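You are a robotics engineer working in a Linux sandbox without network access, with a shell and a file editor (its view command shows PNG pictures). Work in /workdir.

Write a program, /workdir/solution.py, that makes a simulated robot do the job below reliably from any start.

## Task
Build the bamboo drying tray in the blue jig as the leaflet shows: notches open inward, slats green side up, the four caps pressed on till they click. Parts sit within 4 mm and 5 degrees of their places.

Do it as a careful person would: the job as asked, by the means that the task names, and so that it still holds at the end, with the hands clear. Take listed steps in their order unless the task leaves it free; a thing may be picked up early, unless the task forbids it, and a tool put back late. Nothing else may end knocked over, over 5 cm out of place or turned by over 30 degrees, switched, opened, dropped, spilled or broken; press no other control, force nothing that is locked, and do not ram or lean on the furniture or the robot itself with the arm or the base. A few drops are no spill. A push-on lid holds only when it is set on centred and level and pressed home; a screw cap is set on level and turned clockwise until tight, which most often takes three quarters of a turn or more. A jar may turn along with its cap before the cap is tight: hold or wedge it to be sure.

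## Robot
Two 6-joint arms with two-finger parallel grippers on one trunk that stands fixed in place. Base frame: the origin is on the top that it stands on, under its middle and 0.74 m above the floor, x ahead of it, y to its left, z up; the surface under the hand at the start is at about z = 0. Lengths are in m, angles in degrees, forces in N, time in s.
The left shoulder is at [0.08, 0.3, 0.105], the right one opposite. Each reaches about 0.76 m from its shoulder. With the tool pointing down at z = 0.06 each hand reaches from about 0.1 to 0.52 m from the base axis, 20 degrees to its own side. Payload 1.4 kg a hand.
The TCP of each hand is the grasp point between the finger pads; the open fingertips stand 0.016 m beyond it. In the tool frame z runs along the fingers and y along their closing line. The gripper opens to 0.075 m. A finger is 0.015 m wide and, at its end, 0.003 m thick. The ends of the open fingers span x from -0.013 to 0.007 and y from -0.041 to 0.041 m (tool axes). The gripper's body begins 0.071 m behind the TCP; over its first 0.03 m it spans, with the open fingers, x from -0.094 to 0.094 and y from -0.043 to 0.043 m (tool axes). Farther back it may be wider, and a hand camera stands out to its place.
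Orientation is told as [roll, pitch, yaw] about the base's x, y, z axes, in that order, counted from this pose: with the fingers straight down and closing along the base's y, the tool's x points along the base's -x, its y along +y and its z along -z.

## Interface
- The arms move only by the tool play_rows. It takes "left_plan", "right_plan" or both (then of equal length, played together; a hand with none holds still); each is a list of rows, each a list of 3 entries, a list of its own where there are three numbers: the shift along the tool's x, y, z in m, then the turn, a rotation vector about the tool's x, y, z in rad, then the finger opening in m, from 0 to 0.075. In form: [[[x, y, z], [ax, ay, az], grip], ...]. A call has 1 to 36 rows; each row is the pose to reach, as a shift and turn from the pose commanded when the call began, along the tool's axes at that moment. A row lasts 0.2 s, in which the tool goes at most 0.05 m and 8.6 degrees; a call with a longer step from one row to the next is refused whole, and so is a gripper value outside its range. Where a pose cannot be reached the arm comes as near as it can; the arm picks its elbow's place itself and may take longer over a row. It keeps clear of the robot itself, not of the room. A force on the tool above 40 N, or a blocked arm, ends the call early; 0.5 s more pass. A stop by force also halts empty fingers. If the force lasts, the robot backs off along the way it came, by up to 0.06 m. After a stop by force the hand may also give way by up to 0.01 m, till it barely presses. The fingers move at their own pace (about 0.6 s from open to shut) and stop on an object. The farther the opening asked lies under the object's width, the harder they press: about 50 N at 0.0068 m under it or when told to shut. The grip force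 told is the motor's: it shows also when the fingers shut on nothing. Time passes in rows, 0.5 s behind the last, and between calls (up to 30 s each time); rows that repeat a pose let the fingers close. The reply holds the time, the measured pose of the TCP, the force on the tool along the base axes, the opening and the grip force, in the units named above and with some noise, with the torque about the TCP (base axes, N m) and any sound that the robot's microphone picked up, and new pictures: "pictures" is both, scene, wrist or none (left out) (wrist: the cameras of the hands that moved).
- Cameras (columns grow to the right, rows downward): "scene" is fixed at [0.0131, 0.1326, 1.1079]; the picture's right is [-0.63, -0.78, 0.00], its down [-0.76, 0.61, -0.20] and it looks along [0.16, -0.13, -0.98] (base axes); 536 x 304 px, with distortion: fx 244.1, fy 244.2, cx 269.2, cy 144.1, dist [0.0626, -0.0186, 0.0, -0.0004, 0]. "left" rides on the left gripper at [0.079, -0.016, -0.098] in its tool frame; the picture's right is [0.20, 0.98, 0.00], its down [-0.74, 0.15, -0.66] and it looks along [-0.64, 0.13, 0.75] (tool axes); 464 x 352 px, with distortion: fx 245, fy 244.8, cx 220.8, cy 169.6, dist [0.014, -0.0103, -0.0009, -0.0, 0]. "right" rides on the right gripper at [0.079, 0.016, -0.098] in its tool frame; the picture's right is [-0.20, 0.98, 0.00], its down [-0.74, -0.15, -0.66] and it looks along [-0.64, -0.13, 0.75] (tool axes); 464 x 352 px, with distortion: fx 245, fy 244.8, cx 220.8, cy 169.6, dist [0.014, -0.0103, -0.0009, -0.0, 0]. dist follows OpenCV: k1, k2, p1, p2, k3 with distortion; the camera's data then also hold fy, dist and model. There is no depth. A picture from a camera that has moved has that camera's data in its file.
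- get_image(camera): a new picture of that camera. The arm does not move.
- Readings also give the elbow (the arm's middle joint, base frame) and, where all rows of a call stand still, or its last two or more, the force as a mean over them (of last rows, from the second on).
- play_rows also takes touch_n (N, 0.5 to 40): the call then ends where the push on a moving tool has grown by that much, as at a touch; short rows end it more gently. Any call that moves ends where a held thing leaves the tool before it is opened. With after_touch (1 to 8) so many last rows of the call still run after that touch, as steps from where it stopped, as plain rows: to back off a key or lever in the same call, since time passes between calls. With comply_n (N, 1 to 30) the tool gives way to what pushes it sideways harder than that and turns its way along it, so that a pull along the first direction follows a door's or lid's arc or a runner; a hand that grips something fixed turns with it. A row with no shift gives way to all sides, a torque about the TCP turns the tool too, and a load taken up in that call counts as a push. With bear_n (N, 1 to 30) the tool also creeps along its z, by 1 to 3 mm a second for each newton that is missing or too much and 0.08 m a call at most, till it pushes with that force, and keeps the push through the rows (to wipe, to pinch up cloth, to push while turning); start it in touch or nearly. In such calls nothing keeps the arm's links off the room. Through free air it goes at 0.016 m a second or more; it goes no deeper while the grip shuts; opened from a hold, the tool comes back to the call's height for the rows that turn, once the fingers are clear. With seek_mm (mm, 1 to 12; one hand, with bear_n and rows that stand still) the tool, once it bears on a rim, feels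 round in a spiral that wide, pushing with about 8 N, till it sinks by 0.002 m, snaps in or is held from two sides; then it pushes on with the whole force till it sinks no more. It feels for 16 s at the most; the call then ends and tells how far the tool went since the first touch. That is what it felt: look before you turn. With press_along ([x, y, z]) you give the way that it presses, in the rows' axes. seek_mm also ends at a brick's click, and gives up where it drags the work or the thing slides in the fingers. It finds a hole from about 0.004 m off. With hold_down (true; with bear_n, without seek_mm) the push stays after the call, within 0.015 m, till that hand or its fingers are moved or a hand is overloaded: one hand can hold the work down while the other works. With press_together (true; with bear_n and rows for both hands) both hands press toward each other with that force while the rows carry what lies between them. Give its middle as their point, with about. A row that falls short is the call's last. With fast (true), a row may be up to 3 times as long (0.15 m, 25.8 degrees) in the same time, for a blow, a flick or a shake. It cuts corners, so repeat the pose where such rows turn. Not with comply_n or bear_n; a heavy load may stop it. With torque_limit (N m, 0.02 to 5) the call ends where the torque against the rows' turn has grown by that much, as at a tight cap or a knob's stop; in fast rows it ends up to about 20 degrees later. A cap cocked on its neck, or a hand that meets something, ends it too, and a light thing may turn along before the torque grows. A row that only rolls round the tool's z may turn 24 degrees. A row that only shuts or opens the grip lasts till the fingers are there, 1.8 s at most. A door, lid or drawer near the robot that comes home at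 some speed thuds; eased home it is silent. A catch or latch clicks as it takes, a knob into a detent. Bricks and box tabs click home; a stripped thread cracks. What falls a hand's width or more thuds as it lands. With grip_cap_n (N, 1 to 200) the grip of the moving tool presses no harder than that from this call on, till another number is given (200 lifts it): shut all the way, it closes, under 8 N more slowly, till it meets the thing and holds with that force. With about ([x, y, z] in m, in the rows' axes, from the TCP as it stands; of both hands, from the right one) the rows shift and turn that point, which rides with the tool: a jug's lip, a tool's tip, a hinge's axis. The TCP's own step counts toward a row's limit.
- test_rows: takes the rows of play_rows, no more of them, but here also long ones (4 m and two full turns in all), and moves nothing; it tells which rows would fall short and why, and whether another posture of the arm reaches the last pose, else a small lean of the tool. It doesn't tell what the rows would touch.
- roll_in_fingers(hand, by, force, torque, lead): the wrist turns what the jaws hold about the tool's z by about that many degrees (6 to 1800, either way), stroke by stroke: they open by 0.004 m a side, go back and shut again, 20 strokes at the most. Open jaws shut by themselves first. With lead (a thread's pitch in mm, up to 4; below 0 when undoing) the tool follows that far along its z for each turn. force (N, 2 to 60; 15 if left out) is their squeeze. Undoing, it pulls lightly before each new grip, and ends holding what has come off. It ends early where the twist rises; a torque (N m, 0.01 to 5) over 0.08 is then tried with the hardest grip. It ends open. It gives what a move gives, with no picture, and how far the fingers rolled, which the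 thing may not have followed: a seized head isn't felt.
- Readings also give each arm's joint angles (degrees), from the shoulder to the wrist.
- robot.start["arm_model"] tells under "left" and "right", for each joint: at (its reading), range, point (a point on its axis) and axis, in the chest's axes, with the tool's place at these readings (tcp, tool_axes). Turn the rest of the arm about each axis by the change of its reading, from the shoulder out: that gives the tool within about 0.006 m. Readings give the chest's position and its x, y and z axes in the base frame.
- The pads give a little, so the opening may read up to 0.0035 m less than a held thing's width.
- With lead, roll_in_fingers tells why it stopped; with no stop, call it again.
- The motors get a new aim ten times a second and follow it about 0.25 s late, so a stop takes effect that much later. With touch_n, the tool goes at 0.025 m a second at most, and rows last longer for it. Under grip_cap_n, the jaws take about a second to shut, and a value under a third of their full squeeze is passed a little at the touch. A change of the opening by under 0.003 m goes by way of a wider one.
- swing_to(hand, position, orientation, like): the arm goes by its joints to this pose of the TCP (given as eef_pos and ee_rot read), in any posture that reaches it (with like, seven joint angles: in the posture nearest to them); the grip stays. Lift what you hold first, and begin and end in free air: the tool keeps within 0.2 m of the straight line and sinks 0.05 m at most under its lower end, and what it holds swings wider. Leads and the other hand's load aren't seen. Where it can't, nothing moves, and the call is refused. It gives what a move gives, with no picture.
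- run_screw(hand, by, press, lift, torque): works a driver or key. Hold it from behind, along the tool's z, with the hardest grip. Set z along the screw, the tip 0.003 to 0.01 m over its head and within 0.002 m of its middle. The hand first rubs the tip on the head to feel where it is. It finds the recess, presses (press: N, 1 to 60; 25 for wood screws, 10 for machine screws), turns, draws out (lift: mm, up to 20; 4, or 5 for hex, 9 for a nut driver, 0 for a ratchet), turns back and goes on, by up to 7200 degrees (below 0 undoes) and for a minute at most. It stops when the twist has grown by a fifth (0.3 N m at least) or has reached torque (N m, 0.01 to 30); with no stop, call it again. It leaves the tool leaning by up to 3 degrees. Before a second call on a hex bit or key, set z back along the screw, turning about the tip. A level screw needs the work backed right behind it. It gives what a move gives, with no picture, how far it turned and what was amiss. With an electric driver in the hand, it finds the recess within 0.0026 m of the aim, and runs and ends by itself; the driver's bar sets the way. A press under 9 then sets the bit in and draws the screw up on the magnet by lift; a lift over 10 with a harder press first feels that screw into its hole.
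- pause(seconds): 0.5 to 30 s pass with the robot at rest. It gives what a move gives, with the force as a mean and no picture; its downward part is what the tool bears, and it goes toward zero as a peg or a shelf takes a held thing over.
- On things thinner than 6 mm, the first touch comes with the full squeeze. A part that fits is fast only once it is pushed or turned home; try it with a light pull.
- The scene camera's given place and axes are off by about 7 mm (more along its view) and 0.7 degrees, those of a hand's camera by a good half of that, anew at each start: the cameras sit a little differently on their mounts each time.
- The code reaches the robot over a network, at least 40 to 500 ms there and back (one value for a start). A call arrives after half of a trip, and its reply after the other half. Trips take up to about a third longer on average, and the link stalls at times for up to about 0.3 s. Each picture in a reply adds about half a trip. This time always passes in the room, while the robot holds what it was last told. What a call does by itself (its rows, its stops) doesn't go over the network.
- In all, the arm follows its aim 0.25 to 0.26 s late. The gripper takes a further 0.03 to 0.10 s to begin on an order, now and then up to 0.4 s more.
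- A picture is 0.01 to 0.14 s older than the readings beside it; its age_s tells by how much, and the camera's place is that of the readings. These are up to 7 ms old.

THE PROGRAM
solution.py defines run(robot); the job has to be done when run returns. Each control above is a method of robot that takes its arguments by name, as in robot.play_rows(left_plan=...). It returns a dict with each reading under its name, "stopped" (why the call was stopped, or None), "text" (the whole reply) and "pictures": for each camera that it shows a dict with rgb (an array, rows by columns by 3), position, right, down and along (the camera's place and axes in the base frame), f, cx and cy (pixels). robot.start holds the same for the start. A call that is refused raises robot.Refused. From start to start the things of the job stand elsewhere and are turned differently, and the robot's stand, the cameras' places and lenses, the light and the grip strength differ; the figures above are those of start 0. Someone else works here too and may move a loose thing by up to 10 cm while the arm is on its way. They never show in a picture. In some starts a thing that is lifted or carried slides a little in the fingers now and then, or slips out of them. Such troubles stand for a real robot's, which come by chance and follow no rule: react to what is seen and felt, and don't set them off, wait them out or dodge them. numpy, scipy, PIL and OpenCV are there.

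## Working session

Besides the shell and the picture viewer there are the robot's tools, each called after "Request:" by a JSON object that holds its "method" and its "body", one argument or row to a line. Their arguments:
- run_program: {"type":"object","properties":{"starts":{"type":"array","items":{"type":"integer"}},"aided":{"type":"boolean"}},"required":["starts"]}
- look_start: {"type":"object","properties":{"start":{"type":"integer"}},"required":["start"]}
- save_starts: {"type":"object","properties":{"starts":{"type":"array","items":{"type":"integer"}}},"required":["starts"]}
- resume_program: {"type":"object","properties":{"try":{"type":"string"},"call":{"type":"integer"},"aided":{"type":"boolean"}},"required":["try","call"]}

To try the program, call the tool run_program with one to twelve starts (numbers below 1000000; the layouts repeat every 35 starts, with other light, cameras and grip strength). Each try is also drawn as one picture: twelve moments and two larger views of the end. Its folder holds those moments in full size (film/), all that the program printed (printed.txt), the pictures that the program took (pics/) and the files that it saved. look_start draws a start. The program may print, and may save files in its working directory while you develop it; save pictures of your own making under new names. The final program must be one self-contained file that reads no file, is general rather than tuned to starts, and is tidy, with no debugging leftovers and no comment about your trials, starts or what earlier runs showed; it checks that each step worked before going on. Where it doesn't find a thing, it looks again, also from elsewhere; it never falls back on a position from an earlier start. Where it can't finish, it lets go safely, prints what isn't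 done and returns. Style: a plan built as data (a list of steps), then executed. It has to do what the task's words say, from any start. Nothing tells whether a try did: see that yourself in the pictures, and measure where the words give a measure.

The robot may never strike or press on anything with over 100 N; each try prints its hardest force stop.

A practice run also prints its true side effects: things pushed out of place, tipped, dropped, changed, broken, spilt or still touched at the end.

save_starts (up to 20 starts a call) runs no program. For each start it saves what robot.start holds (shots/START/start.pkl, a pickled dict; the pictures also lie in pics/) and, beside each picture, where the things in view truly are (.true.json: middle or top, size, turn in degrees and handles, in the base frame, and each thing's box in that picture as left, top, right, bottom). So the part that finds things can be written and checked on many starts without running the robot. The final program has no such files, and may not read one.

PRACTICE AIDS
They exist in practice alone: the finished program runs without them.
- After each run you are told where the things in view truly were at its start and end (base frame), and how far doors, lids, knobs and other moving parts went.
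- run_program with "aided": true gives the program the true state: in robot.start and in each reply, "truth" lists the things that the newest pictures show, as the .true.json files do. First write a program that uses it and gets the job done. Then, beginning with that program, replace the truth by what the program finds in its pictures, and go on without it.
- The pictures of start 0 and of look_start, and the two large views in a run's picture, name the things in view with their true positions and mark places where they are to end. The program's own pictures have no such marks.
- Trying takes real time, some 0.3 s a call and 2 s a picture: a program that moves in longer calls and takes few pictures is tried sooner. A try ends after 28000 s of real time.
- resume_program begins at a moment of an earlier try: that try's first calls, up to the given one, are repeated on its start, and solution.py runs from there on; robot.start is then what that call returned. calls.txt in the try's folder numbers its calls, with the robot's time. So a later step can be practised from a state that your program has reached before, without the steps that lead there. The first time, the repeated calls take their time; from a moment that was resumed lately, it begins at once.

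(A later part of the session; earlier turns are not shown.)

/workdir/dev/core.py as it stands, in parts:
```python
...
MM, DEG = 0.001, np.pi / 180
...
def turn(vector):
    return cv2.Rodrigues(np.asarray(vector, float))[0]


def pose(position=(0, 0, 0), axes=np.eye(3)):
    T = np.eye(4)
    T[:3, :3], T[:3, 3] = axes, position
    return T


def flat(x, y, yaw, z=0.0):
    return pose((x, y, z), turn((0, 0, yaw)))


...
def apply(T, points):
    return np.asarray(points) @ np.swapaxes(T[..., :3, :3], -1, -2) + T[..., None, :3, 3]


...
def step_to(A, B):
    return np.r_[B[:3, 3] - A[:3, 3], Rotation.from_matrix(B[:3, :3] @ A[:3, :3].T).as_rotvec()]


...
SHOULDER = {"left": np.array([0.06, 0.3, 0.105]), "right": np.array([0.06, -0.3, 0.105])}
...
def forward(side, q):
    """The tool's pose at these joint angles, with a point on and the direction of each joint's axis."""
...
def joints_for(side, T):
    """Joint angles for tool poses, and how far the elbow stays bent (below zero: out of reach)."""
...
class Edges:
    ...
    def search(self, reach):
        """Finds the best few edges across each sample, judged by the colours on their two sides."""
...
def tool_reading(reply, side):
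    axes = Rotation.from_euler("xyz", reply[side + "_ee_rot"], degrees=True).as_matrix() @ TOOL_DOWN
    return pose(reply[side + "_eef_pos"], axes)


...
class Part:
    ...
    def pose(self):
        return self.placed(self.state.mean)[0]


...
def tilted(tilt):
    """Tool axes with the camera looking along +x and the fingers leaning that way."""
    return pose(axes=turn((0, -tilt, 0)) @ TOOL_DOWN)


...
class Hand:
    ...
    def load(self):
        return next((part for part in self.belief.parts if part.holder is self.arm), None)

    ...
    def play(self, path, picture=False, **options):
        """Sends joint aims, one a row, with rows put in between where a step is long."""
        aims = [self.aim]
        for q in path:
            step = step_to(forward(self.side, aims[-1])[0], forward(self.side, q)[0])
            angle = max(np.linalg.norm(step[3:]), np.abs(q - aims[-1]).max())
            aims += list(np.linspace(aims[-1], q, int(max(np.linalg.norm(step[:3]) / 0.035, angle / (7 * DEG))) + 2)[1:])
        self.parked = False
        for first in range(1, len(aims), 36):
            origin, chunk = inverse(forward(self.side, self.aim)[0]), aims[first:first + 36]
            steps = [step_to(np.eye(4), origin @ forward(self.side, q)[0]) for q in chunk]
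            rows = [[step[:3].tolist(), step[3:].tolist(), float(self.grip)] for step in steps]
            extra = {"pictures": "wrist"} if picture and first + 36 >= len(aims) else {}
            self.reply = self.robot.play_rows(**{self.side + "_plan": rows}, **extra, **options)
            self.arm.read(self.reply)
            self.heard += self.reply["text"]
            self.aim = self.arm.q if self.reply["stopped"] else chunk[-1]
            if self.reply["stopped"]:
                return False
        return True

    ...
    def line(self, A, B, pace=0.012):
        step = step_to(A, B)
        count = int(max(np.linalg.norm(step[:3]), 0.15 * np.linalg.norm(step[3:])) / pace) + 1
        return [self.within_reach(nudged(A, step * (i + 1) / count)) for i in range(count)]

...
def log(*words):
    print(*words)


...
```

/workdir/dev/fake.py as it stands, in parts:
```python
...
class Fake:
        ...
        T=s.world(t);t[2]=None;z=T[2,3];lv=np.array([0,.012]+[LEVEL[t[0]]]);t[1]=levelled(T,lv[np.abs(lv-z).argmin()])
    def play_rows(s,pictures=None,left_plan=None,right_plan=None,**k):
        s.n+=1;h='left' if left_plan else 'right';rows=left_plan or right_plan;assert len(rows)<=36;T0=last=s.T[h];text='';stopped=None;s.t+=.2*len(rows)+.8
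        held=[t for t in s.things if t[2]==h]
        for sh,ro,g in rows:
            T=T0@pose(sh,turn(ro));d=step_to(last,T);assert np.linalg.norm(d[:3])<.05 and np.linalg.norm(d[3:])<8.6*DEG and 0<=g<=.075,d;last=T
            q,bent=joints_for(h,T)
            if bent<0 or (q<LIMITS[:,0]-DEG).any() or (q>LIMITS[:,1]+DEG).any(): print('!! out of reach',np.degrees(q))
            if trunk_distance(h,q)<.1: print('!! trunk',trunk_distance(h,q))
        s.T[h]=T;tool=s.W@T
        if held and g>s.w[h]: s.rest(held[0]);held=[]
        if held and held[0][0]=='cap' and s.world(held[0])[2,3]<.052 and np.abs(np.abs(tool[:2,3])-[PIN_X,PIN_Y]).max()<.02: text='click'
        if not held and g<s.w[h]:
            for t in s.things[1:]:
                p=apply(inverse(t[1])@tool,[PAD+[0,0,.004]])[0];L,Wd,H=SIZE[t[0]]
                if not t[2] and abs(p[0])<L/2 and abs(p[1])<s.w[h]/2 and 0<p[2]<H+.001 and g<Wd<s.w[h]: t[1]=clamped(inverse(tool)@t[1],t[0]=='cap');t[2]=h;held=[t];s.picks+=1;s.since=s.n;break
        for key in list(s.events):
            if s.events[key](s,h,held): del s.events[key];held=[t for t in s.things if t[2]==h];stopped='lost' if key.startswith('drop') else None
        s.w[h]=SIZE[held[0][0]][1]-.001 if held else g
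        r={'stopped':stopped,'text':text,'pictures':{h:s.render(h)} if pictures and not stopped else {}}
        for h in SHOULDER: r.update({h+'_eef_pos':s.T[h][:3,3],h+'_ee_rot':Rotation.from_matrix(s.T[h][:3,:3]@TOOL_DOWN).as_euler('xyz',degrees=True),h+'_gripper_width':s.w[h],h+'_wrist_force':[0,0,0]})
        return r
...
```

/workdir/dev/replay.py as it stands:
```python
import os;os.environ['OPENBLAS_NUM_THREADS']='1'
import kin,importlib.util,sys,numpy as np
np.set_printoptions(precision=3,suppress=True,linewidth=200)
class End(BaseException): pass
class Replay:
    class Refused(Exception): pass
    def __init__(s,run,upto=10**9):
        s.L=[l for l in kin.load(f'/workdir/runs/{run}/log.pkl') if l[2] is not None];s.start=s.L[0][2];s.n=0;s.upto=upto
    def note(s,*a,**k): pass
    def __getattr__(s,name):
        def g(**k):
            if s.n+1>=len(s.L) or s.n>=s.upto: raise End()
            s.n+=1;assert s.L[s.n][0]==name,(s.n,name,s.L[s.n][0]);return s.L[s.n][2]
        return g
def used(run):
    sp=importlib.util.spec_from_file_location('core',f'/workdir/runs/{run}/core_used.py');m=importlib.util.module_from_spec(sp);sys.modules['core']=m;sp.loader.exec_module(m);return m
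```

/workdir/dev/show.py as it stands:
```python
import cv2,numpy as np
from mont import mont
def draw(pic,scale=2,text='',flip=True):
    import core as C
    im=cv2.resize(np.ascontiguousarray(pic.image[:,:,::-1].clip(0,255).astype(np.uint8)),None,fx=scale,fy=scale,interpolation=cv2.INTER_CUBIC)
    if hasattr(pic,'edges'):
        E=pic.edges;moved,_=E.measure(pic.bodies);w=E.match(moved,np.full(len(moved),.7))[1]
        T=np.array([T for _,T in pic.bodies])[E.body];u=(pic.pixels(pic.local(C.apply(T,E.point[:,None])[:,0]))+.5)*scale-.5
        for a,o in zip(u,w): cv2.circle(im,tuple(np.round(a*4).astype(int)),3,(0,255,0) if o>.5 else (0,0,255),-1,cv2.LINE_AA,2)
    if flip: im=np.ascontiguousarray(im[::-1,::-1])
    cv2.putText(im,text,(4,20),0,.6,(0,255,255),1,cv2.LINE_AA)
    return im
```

```bash
cd /workdir/dev; cat > rm.py <<'E'
import pickle,re
from core import *
out=pickle.load(open('../runs/011_start2/reach.pkl','rb'))
def seg(p,a,b):
    t=np.clip((p-a)@(b-a)/((b-a)@(b-a)),0,1);return np.linalg.norm(p-a-t*(b-a))
for z,tilt,roll,t in out:
    m=re.search(r'short: row ([\d, ]+) \((.*)\)',t)
    if 'body' not in t: continue
    rows=[int(x) for x in m.group(1).split(',')]
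    sh=float(re.search(r'short by ([\d.]+)',t).group(1))
    r=.30-.01*(rows[0]-1)+sh
    T=pose(SHOULDER['right']*[1,1,0])@flat(r,0,roll*DEG,z)@tilted(tilt*DEG)
    q,b=joints_for('right',T);_,P,_=forward('right',q)
    cam=apply(T,[[.079,.016,-.098]])[0];pal=apply(T,[[-.02,0,-.09]])[0]
    f=P[0]*[1,1,0]
    print(z,tilt,roll,'r=%.3f'%r,'cam-base %.3f cam-upper %.3f camz %.3f | palm-base %.3f palm-upper %.3f | tcp-base %.3f'%(seg(cam,f,P[0]),seg(cam,P[1],P[2]),cam[2],seg(pal,f,P[0]),seg(pal,P[1],P[2]),seg(T[:3,3],f,P[0])),np.degrees(q).round(0))
E
python3 rm.py
```

```text
0.018 -15 0 r=0.134 cam-base 0.089 cam-upper 0.065 camz 0.133 | palm-base 0.177 palm-upper 0.157 | tcp-base 0.134 [  0.   1. 134.  60.   0.   0.]
0.018 -15 25 r=0.138 cam-base 0.090 cam-upper 0.066 camz 0.133 | palm-base 0.178 palm-upper 0.158 | tcp-base 0.138 [ 10.   0. 135.  60.  -4. -15.]
0.018 -15 50 r=0.118 cam-base 0.083 cam-upper 0.067 camz 0.133 | palm-base 0.149 palm-upper 0.129 | tcp-base 0.118 [ 21.  -8. 142.  59.  -7. -28.]
0.018 -15 80 r=0.096 cam-base 0.090 cam-upper 0.083 camz 0.133 | palm-base 0.112 palm-upper 0.093 | tcp-base 0.096 [ 37. -20. 151.  61. -10. -42.]
0.018 -15 110 r=0.112 cam-base 0.129 cam-upper 0.123 camz 0.133 | palm-base 0.105 palm-upper 0.087 | tcp-base 0.112 [ 44. -30. 155.  61. -14. -65.]
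0.018 -15 -50 r=0.075 cam-base 0.079 cam-upper 0.070 camz 0.133 | palm-base 0.107 palm-upper 0.088 | tcp-base 0.075 [-27. -18. 149.  62.   6.  23.]
0.018 0 0 r=0.165 cam-base 0.088 cam-upper 0.069 camz 0.116 | palm-base 0.185 palm-upper 0.165 | tcp-base 0.165 [  0.  -8. 138.  51.   0.   0.]
0.018 0 25 r=0.162 cam-base 0.086 cam-upper 0.068 camz 0.116 | palm-base 0.180 palm-upper 0.160 | tcp-base 0.162 [  5. -10. 139.  51.   0. -20.]
0.018 0 50 r=0.118 cam-base 0.075 cam-upper 0.066 camz 0.116 | palm-base 0.132 palm-upper 0.112 | tcp-base 0.118 [ 13. -24. 148.  56.   0. -37.]
0.018 0 80 r=0.105 cam-base 0.107 cam-upper 0.101 camz 0.116 | palm-base 0.110 palm-upper 0.091 | tcp-base 0.105 [ 21. -32. 152.  60.   0. -59.]
0.018 0 110 r=0.117 cam-base 0.152 cam-upper 0.141 camz 0.116 | palm-base 0.112 palm-upper 0.092 | tcp-base 0.117 [ 22. -36. 154.  62.   0. -88.]
0.018 0 -50 r=0.096 cam-base 0.092 cam-upper 0.086 camz 0.116 | palm-base 0.110 palm-upper 0.090 | tcp-base 0.096 [-15. -30. 151.  59.   0.  35.]
0.018 12 0 r=0.191 cam-base 0.095 cam-upper 0.075 camz 0.097 | palm-base 0.192 palm-upper 0.172 | tcp-base 0.191 [  0. -15. 142.  41.   0.   0.]
0.018 12 25 r=0.182 cam-base 0.091 cam-upper 0.072 camz 0.097 | palm-base 0.183 palm-upper 0.163 | tcp-base 0.182 [  1. -17. 143.  43.   5. -23.]
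0.018 12 50 r=0.110 cam-base 0.073 cam-upper 0.068 camz 0.097 | palm-base 0.111 palm-upper 0.091 | tcp-base 0.110 [  3. -38. 153.  56.   9. -46.]
0.018 12 80 r=0.108 cam-base 0.120 cam-upper 0.110 camz 0.097 | palm-base 0.108 palm-upper 0.088 | tcp-base 0.108 [  4. -38. 153.  62.  12. -75.]
0.018 12 110 r=0.116 cam-base 0.166 cam-upper 0.151 camz 0.097 | palm-base 0.116 palm-upper 0.096 | tcp-base 0.116 [   4.  -34.  152.   66.   12. -106.]
0.018 12 -50 r=0.111 cam-base 0.104 cam-upper 0.096 camz 0.097 | palm-base 0.112 palm-upper 0.092 | tcp-base 0.111 [ -3. -38. 153.  56.  -9.  46.]
0.018 25 0 r=0.202 cam-base 0.090 cam-upper 0.078 camz 0.073 | palm-base 0.182 palm-upper 0.162 | tcp-base 0.202 [  0. -26. 150.  31.   0.   0.]
0.018 25 25 r=0.193 cam-base 0.090 cam-upper 0.078 camz 0.073 | palm-base 0.175 palm-upper 0.155 | tcp-base 0.193 [ -4. -27. 150.  35.  12. -27.]
0.018 25 50 r=0.120 cam-base 0.084 cam-upper 0.080 camz 0.073 | palm-base 0.108 palm-upper 0.088 | tcp-base 0.120 [-13. -43. 156.  56.  22. -61.]
0.018 25 80 r=0.110 cam-base 0.132 cam-upper 0.121 camz 0.073 | palm-base 0.108 palm-upper 0.088 | tcp-base 0.110 [-16. -35. 153.  65.  25. -97.]
0.018 25 -50 r=0.122 cam-base 0.115 cam-upper 0.106 camz 0.073 | palm-base 0.110 palm-upper 0.090 | tcp-base 0.122 [ 13. -43. 156.  55. -22.  60.]
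0.018 40 0 r=0.192 cam-base 0.070 cam-upper 0.081 camz 0.042 | palm-base 0.149 palm-upper 0.130 | tcp-base 0.192 [  0. -48. 163.  24.   0.   0.]
0.018 40 25 r=0.182 cam-base 0.074 cam-upper 0.083 camz 0.042 | palm-base 0.145 palm-upper 0.125 | tcp-base 0.182 [-15. -45. 162.  31.  24. -33.]
0.018 40 50 r=0.155 cam-base 0.105 cam-upper 0.108 camz 0.042 | palm-base 0.132 palm-upper 0.112 | tcp-base 0.155 [-27. -35. 156.  49.  39. -74.]
0.018 40 -50 r=0.127 cam-base 0.121 cam-upper 0.121 camz 0.042 | palm-base 0.105 palm-upper 0.086 | tcp-base 0.127 [ 35. -41. 158.  59. -40.  84.]
0.1 -15 0 r=0.088 cam-base 0.117 cam-upper 0.051 camz 0.215 | palm-base 0.151 palm-upper 0.128 | tcp-base 0.088 [  0. -17. 129.  83.   0.   0.]
0.1 -15 25 r=0.087 cam-base 0.115 cam-upper 0.048 camz 0.215 | palm-base 0.148 palm-upper 0.126 | tcp-base 0.087 [ 12. -18. 130.  83.  -3. -12.]
0.1 -15 50 r=0.071 cam-base 0.117 cam-upper 0.053 camz 0.215 | palm-base 0.129 palm-upper 0.108 | tcp-base 0.071 [ 27. -25. 134.  85.  -6. -22.]
0.1 -15 80 r=0.068 cam-base 0.127 cam-upper 0.074 camz 0.215 | palm-base 0.115 palm-upper 0.097 | tcp-base 0.068 [ 45. -32. 137.  87.  -8. -34.]
0.1 -15 -50 r=0.075 cam-base 0.132 cam-upper 0.085 camz 0.215 | palm-base 0.132 palm-upper 0.111 | tcp-base 0.075 [-27. -24. 134.  84.   6.  23.]
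0.1 0 0 r=0.105 cam-base 0.098 cam-upper 0.051 camz 0.198 | palm-base 0.151 palm-upper 0.133 | tcp-base 0.105 [  0. -28. 131.  77.   0.   0.]
0.1 0 25 r=0.097 cam-base 0.097 cam-upper 0.049 camz 0.198 | palm-base 0.143 palm-upper 0.125 | tcp-base 0.097 [  8. -31. 133.  78.   0. -17.]
0.1 0 50 r=0.076 cam-base 0.106 cam-upper 0.065 camz 0.198 | palm-base 0.124 palm-upper 0.108 | tcp-base 0.076 [ 18. -38. 135.  82.   0. -32.]
0.1 0 80 r=0.072 cam-base 0.127 cam-upper 0.099 camz 0.198 | palm-base 0.115 palm-upper 0.100 | tcp-base 0.072 [ 29. -42. 137.  85.   0. -51.]
0.1 0 -50 r=0.077 cam-base 0.123 cam-upper 0.095 camz 0.198 | palm-base 0.125 palm-upper 0.108 | tcp-base 0.077 [-18. -37. 135.  82.   0.  32.]
0.1 12 0 r=0.132 cam-base 0.084 cam-upper 0.056 camz 0.179 | palm-base 0.159 palm-upper 0.142 | tcp-base 0.132 [  0. -34. 133.  69.   0.   0.]
0.1 12 25 r=0.124 cam-base 0.084 cam-upper 0.057 camz 0.179 | palm-base 0.152 palm-upper 0.136 | tcp-base 0.124 [  2. -36. 134.  71.   5. -23.]
0.1 12 50 r=0.081 cam-base 0.099 cam-upper 0.076 camz 0.179 | palm-base 0.119 palm-upper 0.105 | tcp-base 0.081 [  4. -46. 137.  81.   9. -45.]
0.1 12 80 r=0.078 cam-base 0.128 cam-upper 0.117 camz 0.179 | palm-base 0.117 palm-upper 0.103 | tcp-base 0.078 [  6. -46. 137.  86.  12. -74.]
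0.1 12 -50 r=0.083 cam-base 0.118 cam-upper 0.104 camz 0.179 | palm-base 0.121 palm-upper 0.107 | tcp-base 0.083 [ -4. -46. 137.  80.  -9.  45.]
0.1 25 0 r=0.175 cam-base 0.081 cam-upper 0.066 camz 0.155 | palm-base 0.177 palm-upper 0.160 | tcp-base 0.175 [  0. -37. 136.  56.   0.   0.]
0.1 25 25 r=0.162 cam-base 0.080 cam-upper 0.066 camz 0.155 | palm-base 0.167 palm-upper 0.151 | tcp-base 0.162 [ -5. -38. 136.  60.  12. -28.]
0.1 25 50 r=0.087 cam-base 0.091 cam-upper 0.083 camz 0.155 | palm-base 0.114 palm-upper 0.101 | tcp-base 0.087 [-19. -50. 138.  83.  23. -67.]
0.1 25 -50 r=0.086 cam-base 0.112 cam-upper 0.104 camz 0.155 | palm-base 0.113 palm-upper 0.101 | tcp-base 0.086 [ 19. -51. 138.  83. -23.  67.]
0.1 40 0 r=0.215 cam-base 0.095 cam-upper 0.076 camz 0.124 | palm-base 0.189 palm-upper 0.171 | tcp-base 0.215 [  0. -42. 143.  39.   0.   0.]
0.1 40 25 r=0.198 cam-base 0.090 cam-upper 0.071 camz 0.124 | palm-base 0.178 palm-upper 0.160 | tcp-base 0.198 [-13. -42. 142.  47.  23. -31.]
```

```bash
cd /workdir/dev; cat > plot.py <<'E'
import cv2,numpy as np
def axes(xr,yr,title='',w=420,h=320,gx=None,gy=None):
    im=np.full((h,w,3),255,np.uint8)
    f=lambda x,y:(int((x-xr[0])/(xr[1]-xr[0])*w),int(h-(y-yr[0])/(yr[1]-yr[0])*h))
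    for g,r,v in ((gx,xr,0),(gy,yr,1)):
        if g:
            for t in np.arange(np.ceil(r[0]/g),r[1]/g)*g:
                c=(120,120,120) if abs(t)<1e-9 else (220,220,220)
                if v==0: cv2.line(im,f(t,yr[0]),f(t,yr[1]),c);cv2.putText(im,'%g'%round(t,3),(f(t,0)[0],h-3),0,.33,(0,0,0))
                else: cv2.line(im,f(xr[0],t),f(xr[1],t),c);cv2.putText(im,'%g'%round(t,3),(1,f(0,t)[1]),0,.33,(0,0,0))
    cv2.putText(im,title,(30,14),0,.5,(0,0,0));cv2.rectangle(im,(0,0),(w-1,h-1),(0,0,0))
    return im,f
COL=[(255,0,0),(0,0,255),(0,160,0),(200,0,200),(0,160,200),(160,160,0),(0,0,0),(120,120,120)]
def grid(ims,n): 
    ims=list(ims)+[np.zeros_like(ims[0])]*(-len(ims)%n)
    return np.vstack([np.hstack(ims[i:i+n]) for i in range(0,len(ims),n)])
E
cat > p1.py <<'E'
from plot import *
import pickle
ims=[]
D=[(r,)+d for r in (2,4) for d in pickle.load(open(f'../runs/011_start{r}/fb.pkl','rb'))]
for j in range(6):
    im,f=axes((-2,2),(-2,2),f'J{j+1}: x=cmd-q0, y=cmd-q',gx=.5,gy=.5,w=420,h=420)
    for r,side,x,k,it,want,q0,cmd,q,t in D:
        c=COL[[.33,.36,.3,.5].index(x)]
        p=f(np.degrees(cmd[j]-q0[j]),np.degrees(cmd[j]-q[j]))
        cv2.circle(im,p,2,c,-1 if r==2 else 1)
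    ims.append(im)
cv2.imwrite('../tmp/p1.png',grid(ims,3))
E
python3 p1.py
```

```text
(no output)
```

View /workdir/tmp/p1.png

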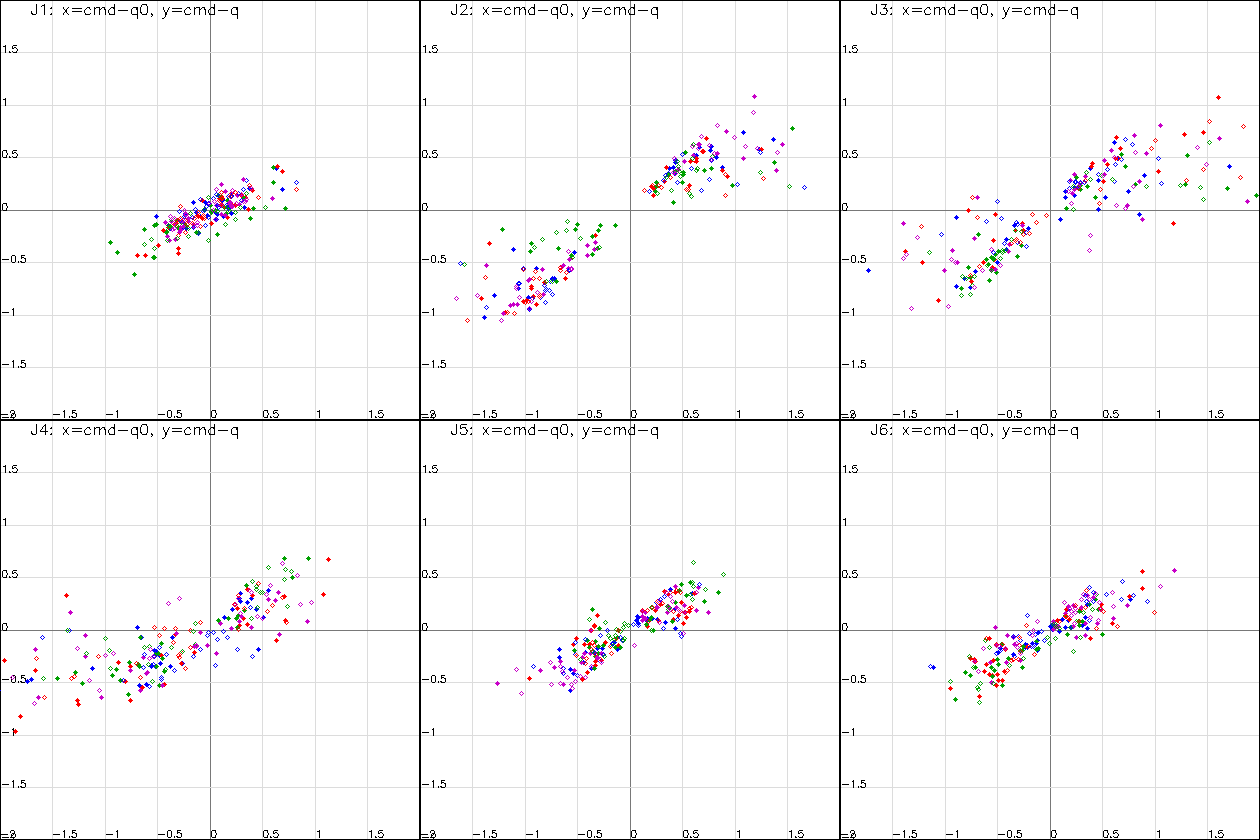

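```bash
cd /workdir/runs/010_start2; ls; grep -v trial printed.txt | cut -c1-170 | sed -n 20,150p
```

```text
calls.txt
core_used.py
film
film.png
log.pkl
pics
printed.txt
solution.py
   settle [ 0.22 -0.15  0.31  0.11 -0.31  0.17] [-1.4  1.5 -0.5]
   look 0.85 [0.78] 183
   in hand [ 0.1 -0.   0.   0.   0.1  0. ] [0.21 0.12 0.27 0.15 0.16 0.16]
  miss [[-1.5, 0.8, 7.2], [-1.5, 1.1, 8.6]]
   settle [-0.06  0.05  0.31  0.24 -0.08 -0.03] [-2.5  1.4 -1.7]
   look 0.85 [0.78] 185
   in hand [ 0.  -0.   0.1  0.   0.1  0. ] [0.21 0.12 0.27 0.13 0.15 0.16]
  miss [[-2.3, 1.7, 5.9], [-2.3, 1.6, 7.7]]
   settle [-0.06  0.04  0.32  0.2  -0.06  0.01] [-2.4  1.3 -1.7]
   look 0.85 [0.79] 185
   in hand [-0.   0.   0.1  0.   0.   0. ] [0.21 0.11 0.26 0.13 0.15 0.16]
  miss [[-2.7, 1.0, 6.1], [-2.7, 1.5, 7.8]]
   settle [-0.06  0.27  0.13  0.18 -0.13  0.  ] [-1.8  0.6 -1.9]
   look 0.86 [0.8] 184
   in hand [ 0.1  0.  -0.  -0.   0.   0. ] [0.21 0.11 0.26 0.12 0.15 0.16]
  miss [[-2.2, 0.7, 6.1], [-2.2, 1.0, 7.8]]
   settle [ 0.12  0.08  0.2   0.15 -0.07  0.22] [-1.2  1.6 -1.3]
   look 0.85 [0.77] 169
   in hand [ 0. -0. -0.  0. -0.  0.] [0.21 0.11 0.25 0.12 0.15 0.16]
  miss [[-1.5, 0.8, 7.1], [-1.5, 1.4, 8.1]]
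   settle [ 0.11 -0.19 -0.1   0.13 -0.14  0.21] [0.2 0.2 1.5]
   look 0.85 [0.81] 145
   in hand [ 0.1  0.  -0.   0.   0.   0. ] [0.24 0.11 0.27 0.12 0.17 0.16]
  down [[0.1, -0.0, -0.0], [0.1, 0.3, -0.2]] [1.8, -2.1, 2.3]
   settle [ 0.03  0.55  0.41 -0.27 -0.1   0.19] [-1.4  1.1 -4.1]
   look 0.84 [0.85] 348
  result [[-0.8, 0.7, -0.0], [-0.8, 1.2, 0.4]] [0.18 0.29 0.31 0.41 0.32 0.28]
the batten at x = +0.000, y = -0.132 of the jig: left cost 3.1 tilt 20 at 0.003 swing 0 opening 0.037 final False call 46
   look 0.78 [0.88] 149
   settle [ 0.05  0.15 -0.09  0.1  -0.07  0.04] [ 0. -0. -1.]
   look 0.76 [0.89] 157
   settle [-0.02 -0.31  0.42 -0.42  0.04  0.04] [-0.  -0.   0.3]
  at grasp [-0.  -0.   0.3 -0.  -0.3 -0.1]
  width 0.023 [ 0.1  0.2 -0.  -0.   0.1  0.1]
   look 0.75 [0.85] 144
   in hand [-0.8  0.1 -0.   0.5  0.1 -0.1] [0.24 0.15 0.3  0.15 0.13 0.16]
   look 0.73 [0.81] 157
   in hand [ 0.2 -0.  -0.1 -0.   0.   0. ] [0.21 0.13 0.25 0.12 0.12 0.14]
   settle [ 0.11 -0.21 -0.02  0.02 -0.06 -0.14] [ 0.8 -0.3  1.9]
   look 0.73 [0.82] 158
   in hand [ 0.  -0.  -0.1 -0.   0.   0. ] [0.2  0.13 0.24 0.1  0.12 0.14]
  down [[0.2, -1.3, 0.1], [0.2, -1.3, 0.1]] [-0.1, 0.1, 1.1]
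   settle [-0.04  0.53  0.66 -0.16  0.03  0.02] [-1.9  2.9 -7.1]
   look 0.73 [0.88] 356
  result [[-0.5, -0.9, 0.1], [-0.5, -1.0, 0.2]] [0.18 0.35 0.36 0.41 0.3  0.25]
the batten at x = +0.000, y = -0.132 of the jig: right cost 0.5 tilt 20 at 0.038 swing 0 opening 0.033 final True call 59
   look 0.74 [0.85] 184
   settle [ 0.04 -0.02 -0.03  0.15  0.11  0.15] [-0.5  0.   0.2]
   look 0.73 [0.86] 202
   settle [-0.16 -0.   -0.1  -0.1   0.25 -0.2 ] [0.9 0.7 0.5]
  at grasp [0.9 0.7 0.5 0.3 0.  0.1]
  width 0.0226 [-0.1  0.1 -0.   0.   0.1 -0. ]
   look 0.71 [0.84] 181
   in hand [-0.9 -0.3  0.   0.3  0.   0.3] [0.27 0.16 0.34 0.21 0.19 0.18]
   look 0.71 [0.84] 181
   in hand [ 0.1 -0.   0.   0.1  0.  -0. ] [0.24 0.14 0.29 0.17 0.17 0.17]
   settle [-0.07  0.2  -0.33  0.65  0.13  0.08] [-0.4 -0.4  0.2]
   look 0.74 [0.82] 179
   in hand [ 0.1  0.  -0.1  0.  -0.  -0. ] [0.24 0.13 0.27 0.15 0.16 0.16]
  miss [[-1.3, -1.1, 8.1], [-1.3, -0.6, 9.6]]
   settle [ 0.02  0.13 -0.08  0.16  0.03  0.05] [-0.3  0.  -0.3]
   look 0.73 [0.83] 180
   in hand [ 0.   0.  -0.1  0.  -0.  -0. ] [0.24 0.12 0.27 0.14 0.16 0.16]
  miss [[-0.2, -0.4, 8.6], [-0.2, -0.2, 9.2]]
   settle [-0.13 -0.23 -0.25  0.36  0.15 -0.02] [0.7 0.2 2.2]
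   look 0.74 [0.86] 164
   in hand [ 0.3  0.  -0.1  0.   0.1 -0. ] [0.26 0.12 0.27 0.13 0.16 0.16]
  down [[-0.2, 0.5, 0.5], [-0.2, 0.4, 0.7]] [-0.3, 0.4, 0.7]
   settle [-0.04  0.57  0.12  0.04  0.19  0.18] [-0.9 -0.2 -3.2]
   look 0.73 [0.87] 320
  result [[-0.2, -0.1, -0.1], [-0.2, -0.6, -0.3]] [0.21 0.35 0.36 0.49 0.38 0.35]
the rail at x = +0.072, y = +0.000 of the jig: right cost 0.4 tilt 20 at -0.075 swing 0 opening 0.035 final True call 73
   look 0.76 [0.69, 0.69] 461
   settle [-0.04 -0.07 -0.19  0.25  0.09 -0.05] [1.  0.9 1.4]
   look 0.76 [0.72] 469
   settle [-0.14  0.08 -0.19  0.05  0.23 -0.15] [1.3 1.1 1.1]
  at grasp [ 1.3  1.1  1.1  0.2 -0.   0.1]
  width 0.0215 [ 0.  -0.1 -0.  -0.1 -0.   0.1]
   look 0.76 [0.75] 461
   in hand [-1.  -0.2 -0.5 -0.1  0.   0.2] [0.24 0.2  0.23 0.32 0.12 0.18]
   look 0.76 [0.66, 0.66] 463
   in hand [ 0.   0.  -0.1 -0.1  0.   0. ] [0.23 0.18 0.22 0.3  0.12 0.17]
   settle [-0.02  0.09  0.15  0.25 -0.16  0.1 ] [-1.4 -1.5 -1.5]
   look 0.76 [0.66, 0.66] 469
   in hand [ 0.  0. -0. -0.  0.  0.] [0.23 0.17 0.21 0.28 0.12 0.17]
  miss [[-1.5, -1.7, 43.0], [-0.4, -1.7, 40.8]]
   settle [-0.08  0.09  0.07  0.45 -0.17 -0.2 ] [-1.3 -2.1 -1.1]
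   look 0.76 [0.66, 0.66] 468
   in hand [ 0.  0. -0. -0.  0.  0.] [0.23 0.16 0.21 0.26 0.12 0.16]
  miss [[-0.9, -3.0, 43.5], [-0.4, -3.0, 41.2]]
   settle [-0.04  0.2   0.32  0.16 -0.27 -0.01] [-1.4 -2.  -3. ]
   look 0.76 [0.67, 0.67] 469
   in hand [ 0.  0. -0. -0.  0.  0.] [0.23 0.16 0.21 0.25 0.12 0.16]
  miss [[-1.8, -2.0, 42.0], [-1.5, -2.0, 39.3]]
   settle [ 0.13  0.16 -0.3   0.36 -0.36  0.27] [-0.5 -0.2  0.1]
   look 0.76 [0.67, 0.66] 466
   in hand [-0.  0. -0.  0. -0. -0.] [0.23 0.16 0.21 0.24 0.12 0.16]
  miss [[-0.6, -0.5, 44.5], [0.6, -0.5, 42.3]]
   settle [ 0.01 -0.08  0.22 -0.07 -0.23  0.14] [-0.6 -0.9 -0.5]
   look 0.76 [0.68, 0.68] 469
   in hand [ 0.  0.  0. -0.  0.  0.] [0.22 0.16 0.21 0.23 0.12 0.16]
  down [[-0.5, -0.3, -0.3], [-0.2, -0.3, -1.5]] [0.8, 0.4, 0.0]
   settle [ 0.06 -0.17  0.21  0.22 -0.13  0.02] [-1.9 -1.1  0. ]
   look 0.77 [0.72] 443
   in hand [ 0.  0. -0.  0.  0.  0.] [0.22 0.15 0.2  0.22 0.11 0.16]
  down [[-1.3, -1.0, 0.3], [-1.2, -1.0, -1.2]] [1.7, -0.2, 1.0]
   settle [ 0.02 -0.05 -0.18  0.25  0.01 -0.11] [-0.5 -0.1  0.9]
   look 0.79 [0.77] 407
   in hand [ 0. -0. -0.  0.  0. -0.] [0.22 0.15 0.2  0.22 0.11 0.16]
  down [[0.4, 0.0, -0.1], [-0.0, 0.0, -0.1]] [-0.3, -0.9, -0.8]
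   settle [-0.13  0.61  0.23 -0.06  0.08 -0.17] [-1.2 -1.5 -5.6]
   look 0.78 [0.71] 867
  result [[0.7, -0.1, 0.0], [0.2, -0.1, 0.3]] [0.29 0.19 0.24 0.14 0.57 0.14]
the rail at x = -0.072, y = +0.000 of the jig: right cost 3.5 tilt 10 at 0.019 swing 0 opening 0.035 final False call 90
   look 0.75 [0.67, 0.67] 388
   settle [ 0.06 -0.05 -0.07  0.25  0.07 -0.02] [-0.5  0.6  0.5]
   look 0.75 [0.68] 447
   settle [-0.02 -0.08  0.   -0.06 -0.03 -0.07] [ 0.4 -0.2  0.7]
  at grasp [ 0.4 -0.2  0.7 -0.  -0.2  0.1]
  width 0.0213 [0. 0. 0. 0. 0. 0.]
   look 0.76 [0.71] 427
   in hand [ 0.  -0.  -0.5 -0.1 -0.   0.1] [0.23 0.17 0.34 0.35 0.17 0.16]
   look 0.77 [0.73] 420
   in hand [ 0.1 -0.  -0.1 -0.  -0.1 -0. ] [0.2  0.16 0.29 0.33 0.15 0.15]
   settle [ 0.13  0.06 -0.68  0.54 -0.07 -0.22] [0.8 0.8 2.6]
   look 0.77 [0.76] 421
   in hand [ 0. -0.  0. -0. -0. -0.] [0.19 0.16 0.27 0.31 0.13 0.14]
  down [[-0.5, 0.5, 0.6], [1.6, 1.5, 1.0]] [1.2, -0.4, 3.5]
   settle [-0.3   0.35 -0.2   0.17 -0.05 -0.05] [ 0.5 -0.8  0.3]
   look 0.87 [0.8] 538
  result [[1.1, 0.9, 0.4], [1.2, 1.0, 0.9]] [0.54 0.31 0.53 0.38 0.6  0.2 ]
```

```bash
cd /workdir/dev; cat > q1.py <<'E'
import kin,numpy as np
from core import *
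np.set_printoptions(precision=1,suppress=True,linewidth=200)
for run in('010_start0','010_start2','010_start4'):
    L=kin.load(f'../runs/{run}/log.pkl')
    aim={s:tool_reading(L[0][2],s) for s in SHOULDER};show=0
    for n,(name,k,r) in enumerate(L):
        if name!='play_rows':continue
        s='left' if 'left_plan' in k else 'right';row=k[s+'_plan'][-1]
        aim[s]=aim[s]@pose(row[0],turn(row[1]))
        if 'reach' in r['text'] or r['stopped']: show=4;print(run,n,[l for l in r['text'].split('\n') if 'reach' in l or 'stop' in l][0][:400])
        if show: show-=1;print('    ',n,s,step_to(aim[s],tool_reading(r,s))*np.repeat([1e3,57.3],3))
print(L[50][2]['text'])
E
python3 q1.py
```

```text
010_start0 69 right hand out of reach, approached as far as the arm can: row 23 (row 23: the arm would meet the robot's body; short by 0.01 m and 0.0 degrees)
     69 right [ 2.2 -0.  16.   0.   0.1 -0.3]
010_start0 70 right hand out of reach, approached as far as the arm can: row 1 (row 1: the arm would meet the robot's body; short by 0.006 m and 1.0 degrees)
     70 right [ 1.8  0.4 36.1  0.1  0.2 -0.3]
010_start0 71 right hand out of reach, approached as far as the arm can: row 2 (row 2: the arm would meet the robot's body; short by 0.004 m and 1.0 degrees)
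     71 right [ 2.   0.7 56.   0.2  0.3 -0.4]
     72 right [ 2.   0.6 56.   0.2  0.3 -0.4]
     73 right [ 2.   0.5 56.   0.2  0.3 -0.5]
     74 right [ 0.7  0.9 47.1  0.4  0.8 -0.3]
010_start0 83 right hand out of reach, approached as far as the arm can: row 11 (row 11: the arm would meet the robot's body; short by 0.004 m and 1.0 degrees)
     83 right [ 0.2  1.6 56.3  0.5  0.9 -0. ]
     84 right [ 0.1  1.9 56.2  0.5  1.   0.1]
     85 right [ 0.1  1.6 56.2  0.4  1.  -0. ]
     86 right [-0.6  1.  48.5  0.5  1.1 -0.4]
010_start0 87 right hand out of reach, approached as far as the arm can: row 1 (row 1: joint 4 at its end (1 is at the shoulder); short by 0.006 m and 0.0 degrees)
     87 right [-0.1  2.4 88.4  0.8  1.9 -0.4]
     88 right [-0.2  2.9 89.4  0.7  1.9 -0.4]
     89 right [ 0.2  2.2 90.2  0.8  1.5 -0.3]
     90 right [ 0.2  2.5 90.2  0.8  1.5 -0.3]
010_start0 92 right hand out of reach, approached as far as the arm can: row 12 (row 12: joint 4 at its end (1 is at the shoulder); short by 0.009 m and 2.0 degrees)
     92 right [ 1.9 -1.1 18.3  0.1  0.2 -0.1]
     93 right [ 4.8 -0.7 22.   0.3 -0.6  0.2]
010_start0 94 right hand out of reach, approached as far as the arm can: row 4 (row 4: the arm would meet the robot's body; short by 0.007 m and 1.0 degrees)
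     94 right [ 5.3 -1.5 34.4 -0.  -0.2  0.1]
010_start0 95 right hand out of reach, approached as far as the arm can: row 2 (row 2: the arm would meet the robot's body; short by 0.004 m and 1.0 degrees)
     95 right [ 5.  -1.2 54.5  0.  -0.2  0.2]
     96 right [ 5.  -1.2 54.4  0.  -0.2  0.2]
     97 right [ 5.  -1.3 54.4  0.  -0.2  0.2]
     98 right [ 1.9 -2.1 45.8 -0.3  0.3 -0.1]
time_s: 284.6
left_eef_pos: [0.2632, 0.2997, 0.2113]
left_ee_rot: [0.3, -25.3, 0.2]
left_wrist_force: [1.8, -1.2, 1.9]
left_mean force: [1.5, -1.17, 1.69]
left_moment: [0.0, -0.03, 0.07]
left_gripper_width: 0.0
left_grasp_force: 46.1
left_joint angles: [0.4, -24.7, 0.0, 104.5, 74.9, 90.6, 0.6]
left_elbow: [-0.0286, 0.2998, 0.3449]
right_eef_pos: [0.4879, -0.0611, 0.0556]
right_ee_rot: [-0.6, -19.7, 88.2]
right_wrist_force: [4.6, 2.5, 1.2]
right_mean force: [5.16, 2.21, 0.76]
right_moment: [-0.05, 0.06, -0.04]
right_gripper_width: 0.0501
right_grasp_force: 0.1
right_joint angles: [27.8, 48.0, 0.0, 51.7, 69.8, 73.2, -58.7]
right_elbow: [0.2501, -0.1998, 0.2816]
right joints allow a turn about the tool's z of: [180.0, -50.0]
chest position: [0.0002, 0.0001, 0.105]
chest axes: [[1.0, 0.0, 0.0], [0.0, 1.0, 0.0], [0.0, 0.0, 1.0]]
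```

```bash
cd /workdir/dev; cat t4.py; cat t2.py | head -40; cat rect2.py | head -30; nproc; free -m; ps aux | head -20
```

```text
"""planner on true layouts"""
from replay import *
import time,pickle,json
from core import *
from shapes import truth_bodies
from t2 import cimg,mark
from show import *
class R: pass
def layout(i):
    fn=f'/workdir/tmp/lay{i}.pkl'
    if os.path.exists(fn): return pickle.load(open(fn,'rb'))
    st=pickle.load(open(f'../shots/{i}/start.pkl','rb'));r=R();r.start=st;r.get_image=lambda camera:st
    e=Eyes(r);T=squared(e.scene_chart().find('jig')[0][1]);T=pose(T[:3,3])
    for a in e.belief.arms.values(): a.anchor=inverse(T)@a.anchor
    ch=e.scene_chart();W=e.belief.arms['right'].base_pose()
    tb=[(k,W@T) for k,T in truth_bodies(json.load(open(f'../shots/{i}/pics/000_scene.true.json'))['things'])]
    for k,T in tb:
        if e.belief.missing(k): e.belief.missing(k)[0].put(T,on_table(0,0))
    fo=ch.foreign()
    for s,T in ch.find('cap',e.belief.parts):
        if len([1 for k,_ in tb if k=='cap'])<4 and abs(T[1,3])<.36 and -.2<T[0,3]<.33 and fo[cells_of(T[:3,3])]==0 and Room(e.belief,fo).clearance(T[None],np.array([[0,0,.005]]),.03)[0]>.02: tb.append(('cap',T))
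    pickle.dump((W,tb,ch.bare()|(ch.sharp==0),fo),open(fn,'wb'));return layout(i)
SL={'batten':[flat(0,y,0,.012) for y in(-PIN_Y,PIN_Y)],'rail':[flat(x,0,np.sign(x)*np.pi/2,.026) for x in(-PIN_X,PIN_X)],'slat':[flat(0,k*PITCH,0,.036) for k in range(-4,5)],
 'strip':[flat(x,0,np.pi/2,.046) for x in(-PIN_X,PIN_X)],'cap':[flat(x,y,0,.056) for x in(-PIN_X,PIN_X) for y in(-PIN_Y,PIN_Y)]}
if __name__=='__main__':
  for i in map(int,sys.argv[1:]):
    W,tb,bare,fo=layout(i);st=pickle.load(open(f'../shots/{i}/start.pkl','rb'));B=Belief(st,W);bare=bare.astype(np.uint8);t=time.time()
    for k,T in tb:
        if B.missing(k): B.missing(k)[0].put(T,on_table(0,0));cover(bare,apply(T,box_corners(k,.012)),1)
    out=[]
    for k,slots in SL.items():
        for j,G in enumerate(slots):
          for n in range(4):
            ps=[p for p in B.parts if p.kind==k and p.slot is None]
            if not ps: break
            pl=sorted([Planner(B,fo,bare,p) for p in ps],key=lambda p:p.start.min())[:2]
            m=min((p.move_to(G@likes(k)) for p in pl),key=lambda m:m.cost)
            tilt=np.degrees(np.arccos(-m.tool[2,2]))
            if m.cost>3 or not m.final: out.append('%s%d:%s%.1f t%d%s o%d%s'%(k[:2],j,m.side[0],m.cost,tilt,' sw%d'%np.degrees(m.swing) if m.swing else '',(m.opening-SIZE[k][1])*1000,'' if m.final else ' R'))
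            if m.cost>=NEVER: m.final=True;m.target=G
            m.part.put(m.target,on_table(0,0))
            if m.final: m.part.slot=j;break
    print(i,W[:2,3].round(2),'%ds'%(time.time()-t),' | '.join(out),flush=True)
import os;os.environ['OPENBLAS_NUM_THREADS']='1'
from core import *
import pickle,time
from show import *
class R: pass
def cimg(ch):
    c=ch.colour+PAINT[0];rgb=np.exp(c@np.linalg.inv(np.array([[0.3,0.5,0.2],[1,-1,0],[0.5,0.5,-1]]).T))-6
    im=(rgb.clip(0,255)*(ch.sharp>0)[...,None]).astype(np.uint8)[:,:,::-1].copy();im[ch.foreign()>0]//=np.array([1,2,1],np.uint8);return im
def mark(im,kind,T,col):
    p=apply(T,box_corners(kind,.002))[[0,2,6,4]];cv2.polylines(im,[np.rint((p[:,:2]-CORNER)[:,::-1]/CELL).astype(np.int32)],True,col)
if __name__=='__main__':
  ims=[]
  for i in range(35):
    st=pickle.load(open(f'../shots/{i}/start.pkl','rb'));r=R();r.start=st;r.get_image=lambda camera:st
    e=Eyes(r);t=time.time();ch=e.scene_chart();f=ch.find('jig');T=flat(.3,-.1,0)@squared(f[0][1])
    print(i,[round(s,2) for s,_ in f][:3],T[:2,3].round(3),round(yaw_of(T)/DEG),round(time.time()-t,1),end=' | ')
    if i in(0,3,4,20,25,34): im=cimg(ch);mark(im,'jig',f[0][1],(0,255,255));ims.append(im[::-1,::-1])
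  mont(ims,'../tmp/a.png',3,.85)
from shapes import *
from kin import *
from mont import mont
import sys
ims=[]
for i in map(int,sys.argv[1:]):
    st=pickle.load(open(f'../shots/{i}/start.pkl','rb'));cam=Cam(st['pictures']['scene'])
    X,Y=np.meshgrid(np.arange(0.9,-0.1,-0.0025),np.arange(0.8,-0.8,-0.0025),indexing='ij')
    im=cv2.remap(cam.rgb,*cam.project(np.dstack([X,Y,X*0+0.008])).astype(np.float32).transpose(2,0,1),cv2.INTER_CUBIC)[:,:,::-1].copy()
    for y in(.3,-.3): cv2.circle(im,(int((.8-y)/.0025),int((.9-.06)/.0025)),int(.46/.0025),(255,255,0),1)
    cv2.putText(im,str(i),(5,20),0,.7,(0,255,255),2);ims.append(im)
mont(ims,'../tmp/a.png',3,1)
2
               total        used        free      shared  buff/cache   available
Mem:            3984         373        3405          13         426        3611
Swap:              0           0           0
USER       PID %CPU %MEM    VSZ   RSS TTY      STAT START   TIME COMMAND
root         1  0.4  0.3  67860 13320 ?        S<Ll Dec21   0:47 /process_api --firecracker-init --addr 0.0.0.0:2024 --max-ws-buffer-size 32768 --block-local-connections --log-vsock-port 5002 --control-vsock-port 5001 --listen-vsock-port 2024 --tcp-readiness-only --auth-required
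root         2  0.0  0.0      0     0 ?        S    Dec21   0:00 [kthreadd]
root         3  0.0  0.0      0     0 ?        S    Dec21   0:00 [pool_workqueue_release]
root         4  0.0  0.0      0     0 ?        I<   Dec21   0:00 [kworker/R-rcu_gp]
root         5  0.0  0.0      0     0 ?        I<   Dec21   0:00 [kworker/R-sync_wq]
root         6  0.0  0.0      0     0 ?        I<   Dec21   0:00 [kworker/R-kvfree_rcu_reclaim]
root         7  0.0  0.0      0     0 ?        I<   Dec21   0:00 [kworker/R-slub_flushwq]
root         8  0.0  0.0      0     0 ?        I<   Dec21   0:00 [kworker/R-netns]
root        10  0.0  0.0      0     0 ?        I<   Dec21   0:00 [kworker/0:0H-kblockd]
root        13  0.0  0.0      0     0 ?        I<   Dec21   0:00 [kworker/R-mm_percpu_wq]
root        14  0.0  0.0      0     0 ?        S    Dec21   0:00 [ksoftirqd/0]
root        15  0.0  0.0      0     0 ?        I    Dec21   0:02 [rcu_preempt]
root        16  0.0  0.0      0     0 ?        S    Dec21   0:00 [rcu_exp_par_gp_kthread_worker/0]
root        17  0.0  0.0      0     0 ?        S    Dec21   0:00 [rcu_exp_gp_kthread_worker]
root        18  0.0  0.0      0     0 ?        S    Dec21   0:00 [migration/0]
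root        19  0.0  0.0      0     0 ?        I<   Dec21   0:00 [kworker/R-vmap_drain]
root        20  0.0  0.0      0     0 ?        I<   Dec21   0:00 [kworker/R-vmap_drain_helpers]
root        21  0.0  0.0      0     0 ?        S    Dec21   0:00 [cpuhp/0]
root        22  0.0  0.0      0     0 ?        S    Dec21   0:00 [cpuhp/1]
```

```bash
cd /workdir/dev; cat > q1.py <<'E'
import kin,numpy as np
from core import *
np.set_printoptions(precision=2,suppress=True,linewidth=200)
for run in('010_start2','010_start4'):
    L=kin.load(f'../runs/{run}/log.pkl')
    aim={s:tool_reading(L[0][2],s) for s in SHOULDER};res={}
    for n,(name,k,r) in enumerate(L):
        if name!='play_rows':continue
        s='left' if 'left_plan' in k else 'right';rows=k[s+'_plan'];row=rows[-1]
        aim[s]=aim[s]@pose(row[0],turn(row[1]))
        dith=len(rows)>8 and np.linalg.norm(np.array(rows[-3][0])-rows[-2][0])>1e-4 and np.linalg.norm(np.array(rows[-3][0])-rows[-1][0])<3e-3
        if dith: res.setdefault((s,row[2]==0),[]).append((joints_for(s,tool_reading(r,s))[0]-joints_for(s,aim[s])[0])/DEG)
    for k,v in sorted(res.items()): print(run,k,len(v),np.mean(v,0),np.std(v,0))
E
python3 q1.py; cat ../runs/010_start2/calls.txt | sed -n '1,5p;100,112p' | cut -c1-200; grep -n swing_to ../runs/00[2-8]*/calls.txt | head -3
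```

```text
010_start2 ('left', False) 8 [ 0.03 -0.18  0.1  -0.09  0.05  0.05] [0.06 0.21 0.21 0.24 0.09 0.11]
010_start2 ('left', True) 18 [ 0.03 -0.16  0.15  0.07 -0.07  0.02] [0.08 0.28 0.47 0.3  0.12 0.11]
010_start2 ('right', False) 12 [-0.06 -0.01 -0.06  0.08  0.08 -0.06] [0.1  0.13 0.08 0.15 0.11 0.11]
010_start2 ('right', True) 25 [-0.04  0.01 -0.04  0.28 -0.04 -0.01] [0.1  0.18 0.29 0.24 0.17 0.15]
010_start4 ('left', False) 6 [ 0.02 -0.17  0.06  0.02 -0.05 -0.13] [0.06 0.17 0.17 0.1  0.07 0.06]
010_start4 ('left', True) 8 [ 0.01  0.01  0.07  0.14 -0.15 -0.01] [0.06 0.14 0.24 0.2  0.09 0.09]
010_start4 ('right', False) 14 [ 0.02  0.11 -0.17  0.12 -0.09  0.05] [0.07 0.13 0.16 0.12 0.09 0.11]
010_start4 ('right', True) 31 [-0.04  0.17 -0.2   0.28 -0.13  0.01] [0.1  0.23 0.2  0.13 0.17 0.13]
1 3.0 s play_rows
2 6.1 s play_rows
3 6.3 s get_image
4 11.9 s get_image
5 17.6 s play_rows
100 476.6 s play_rows
101 479.6 s play_rows
102 484.5 s play_rows
103 494.2 s play_rows
104 495.9 s play_rows
105 501.2 s play_rows
106 505.7 s play_rows
107 507.2 s play_rows
108 509.6 s play_rows
109 516.1 s play_rows
110 521.4 s play_rows
111 526.5 s play_rows
112 531.3 s play_rows
../runs/004_start1/calls.txt:1:1 1.1 s swing_to
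../runs/004_start1/calls.txt:3:3 4.3 s swing_to
../runs/004_start1/calls.txt:5:5 6.3 s swing_to
```

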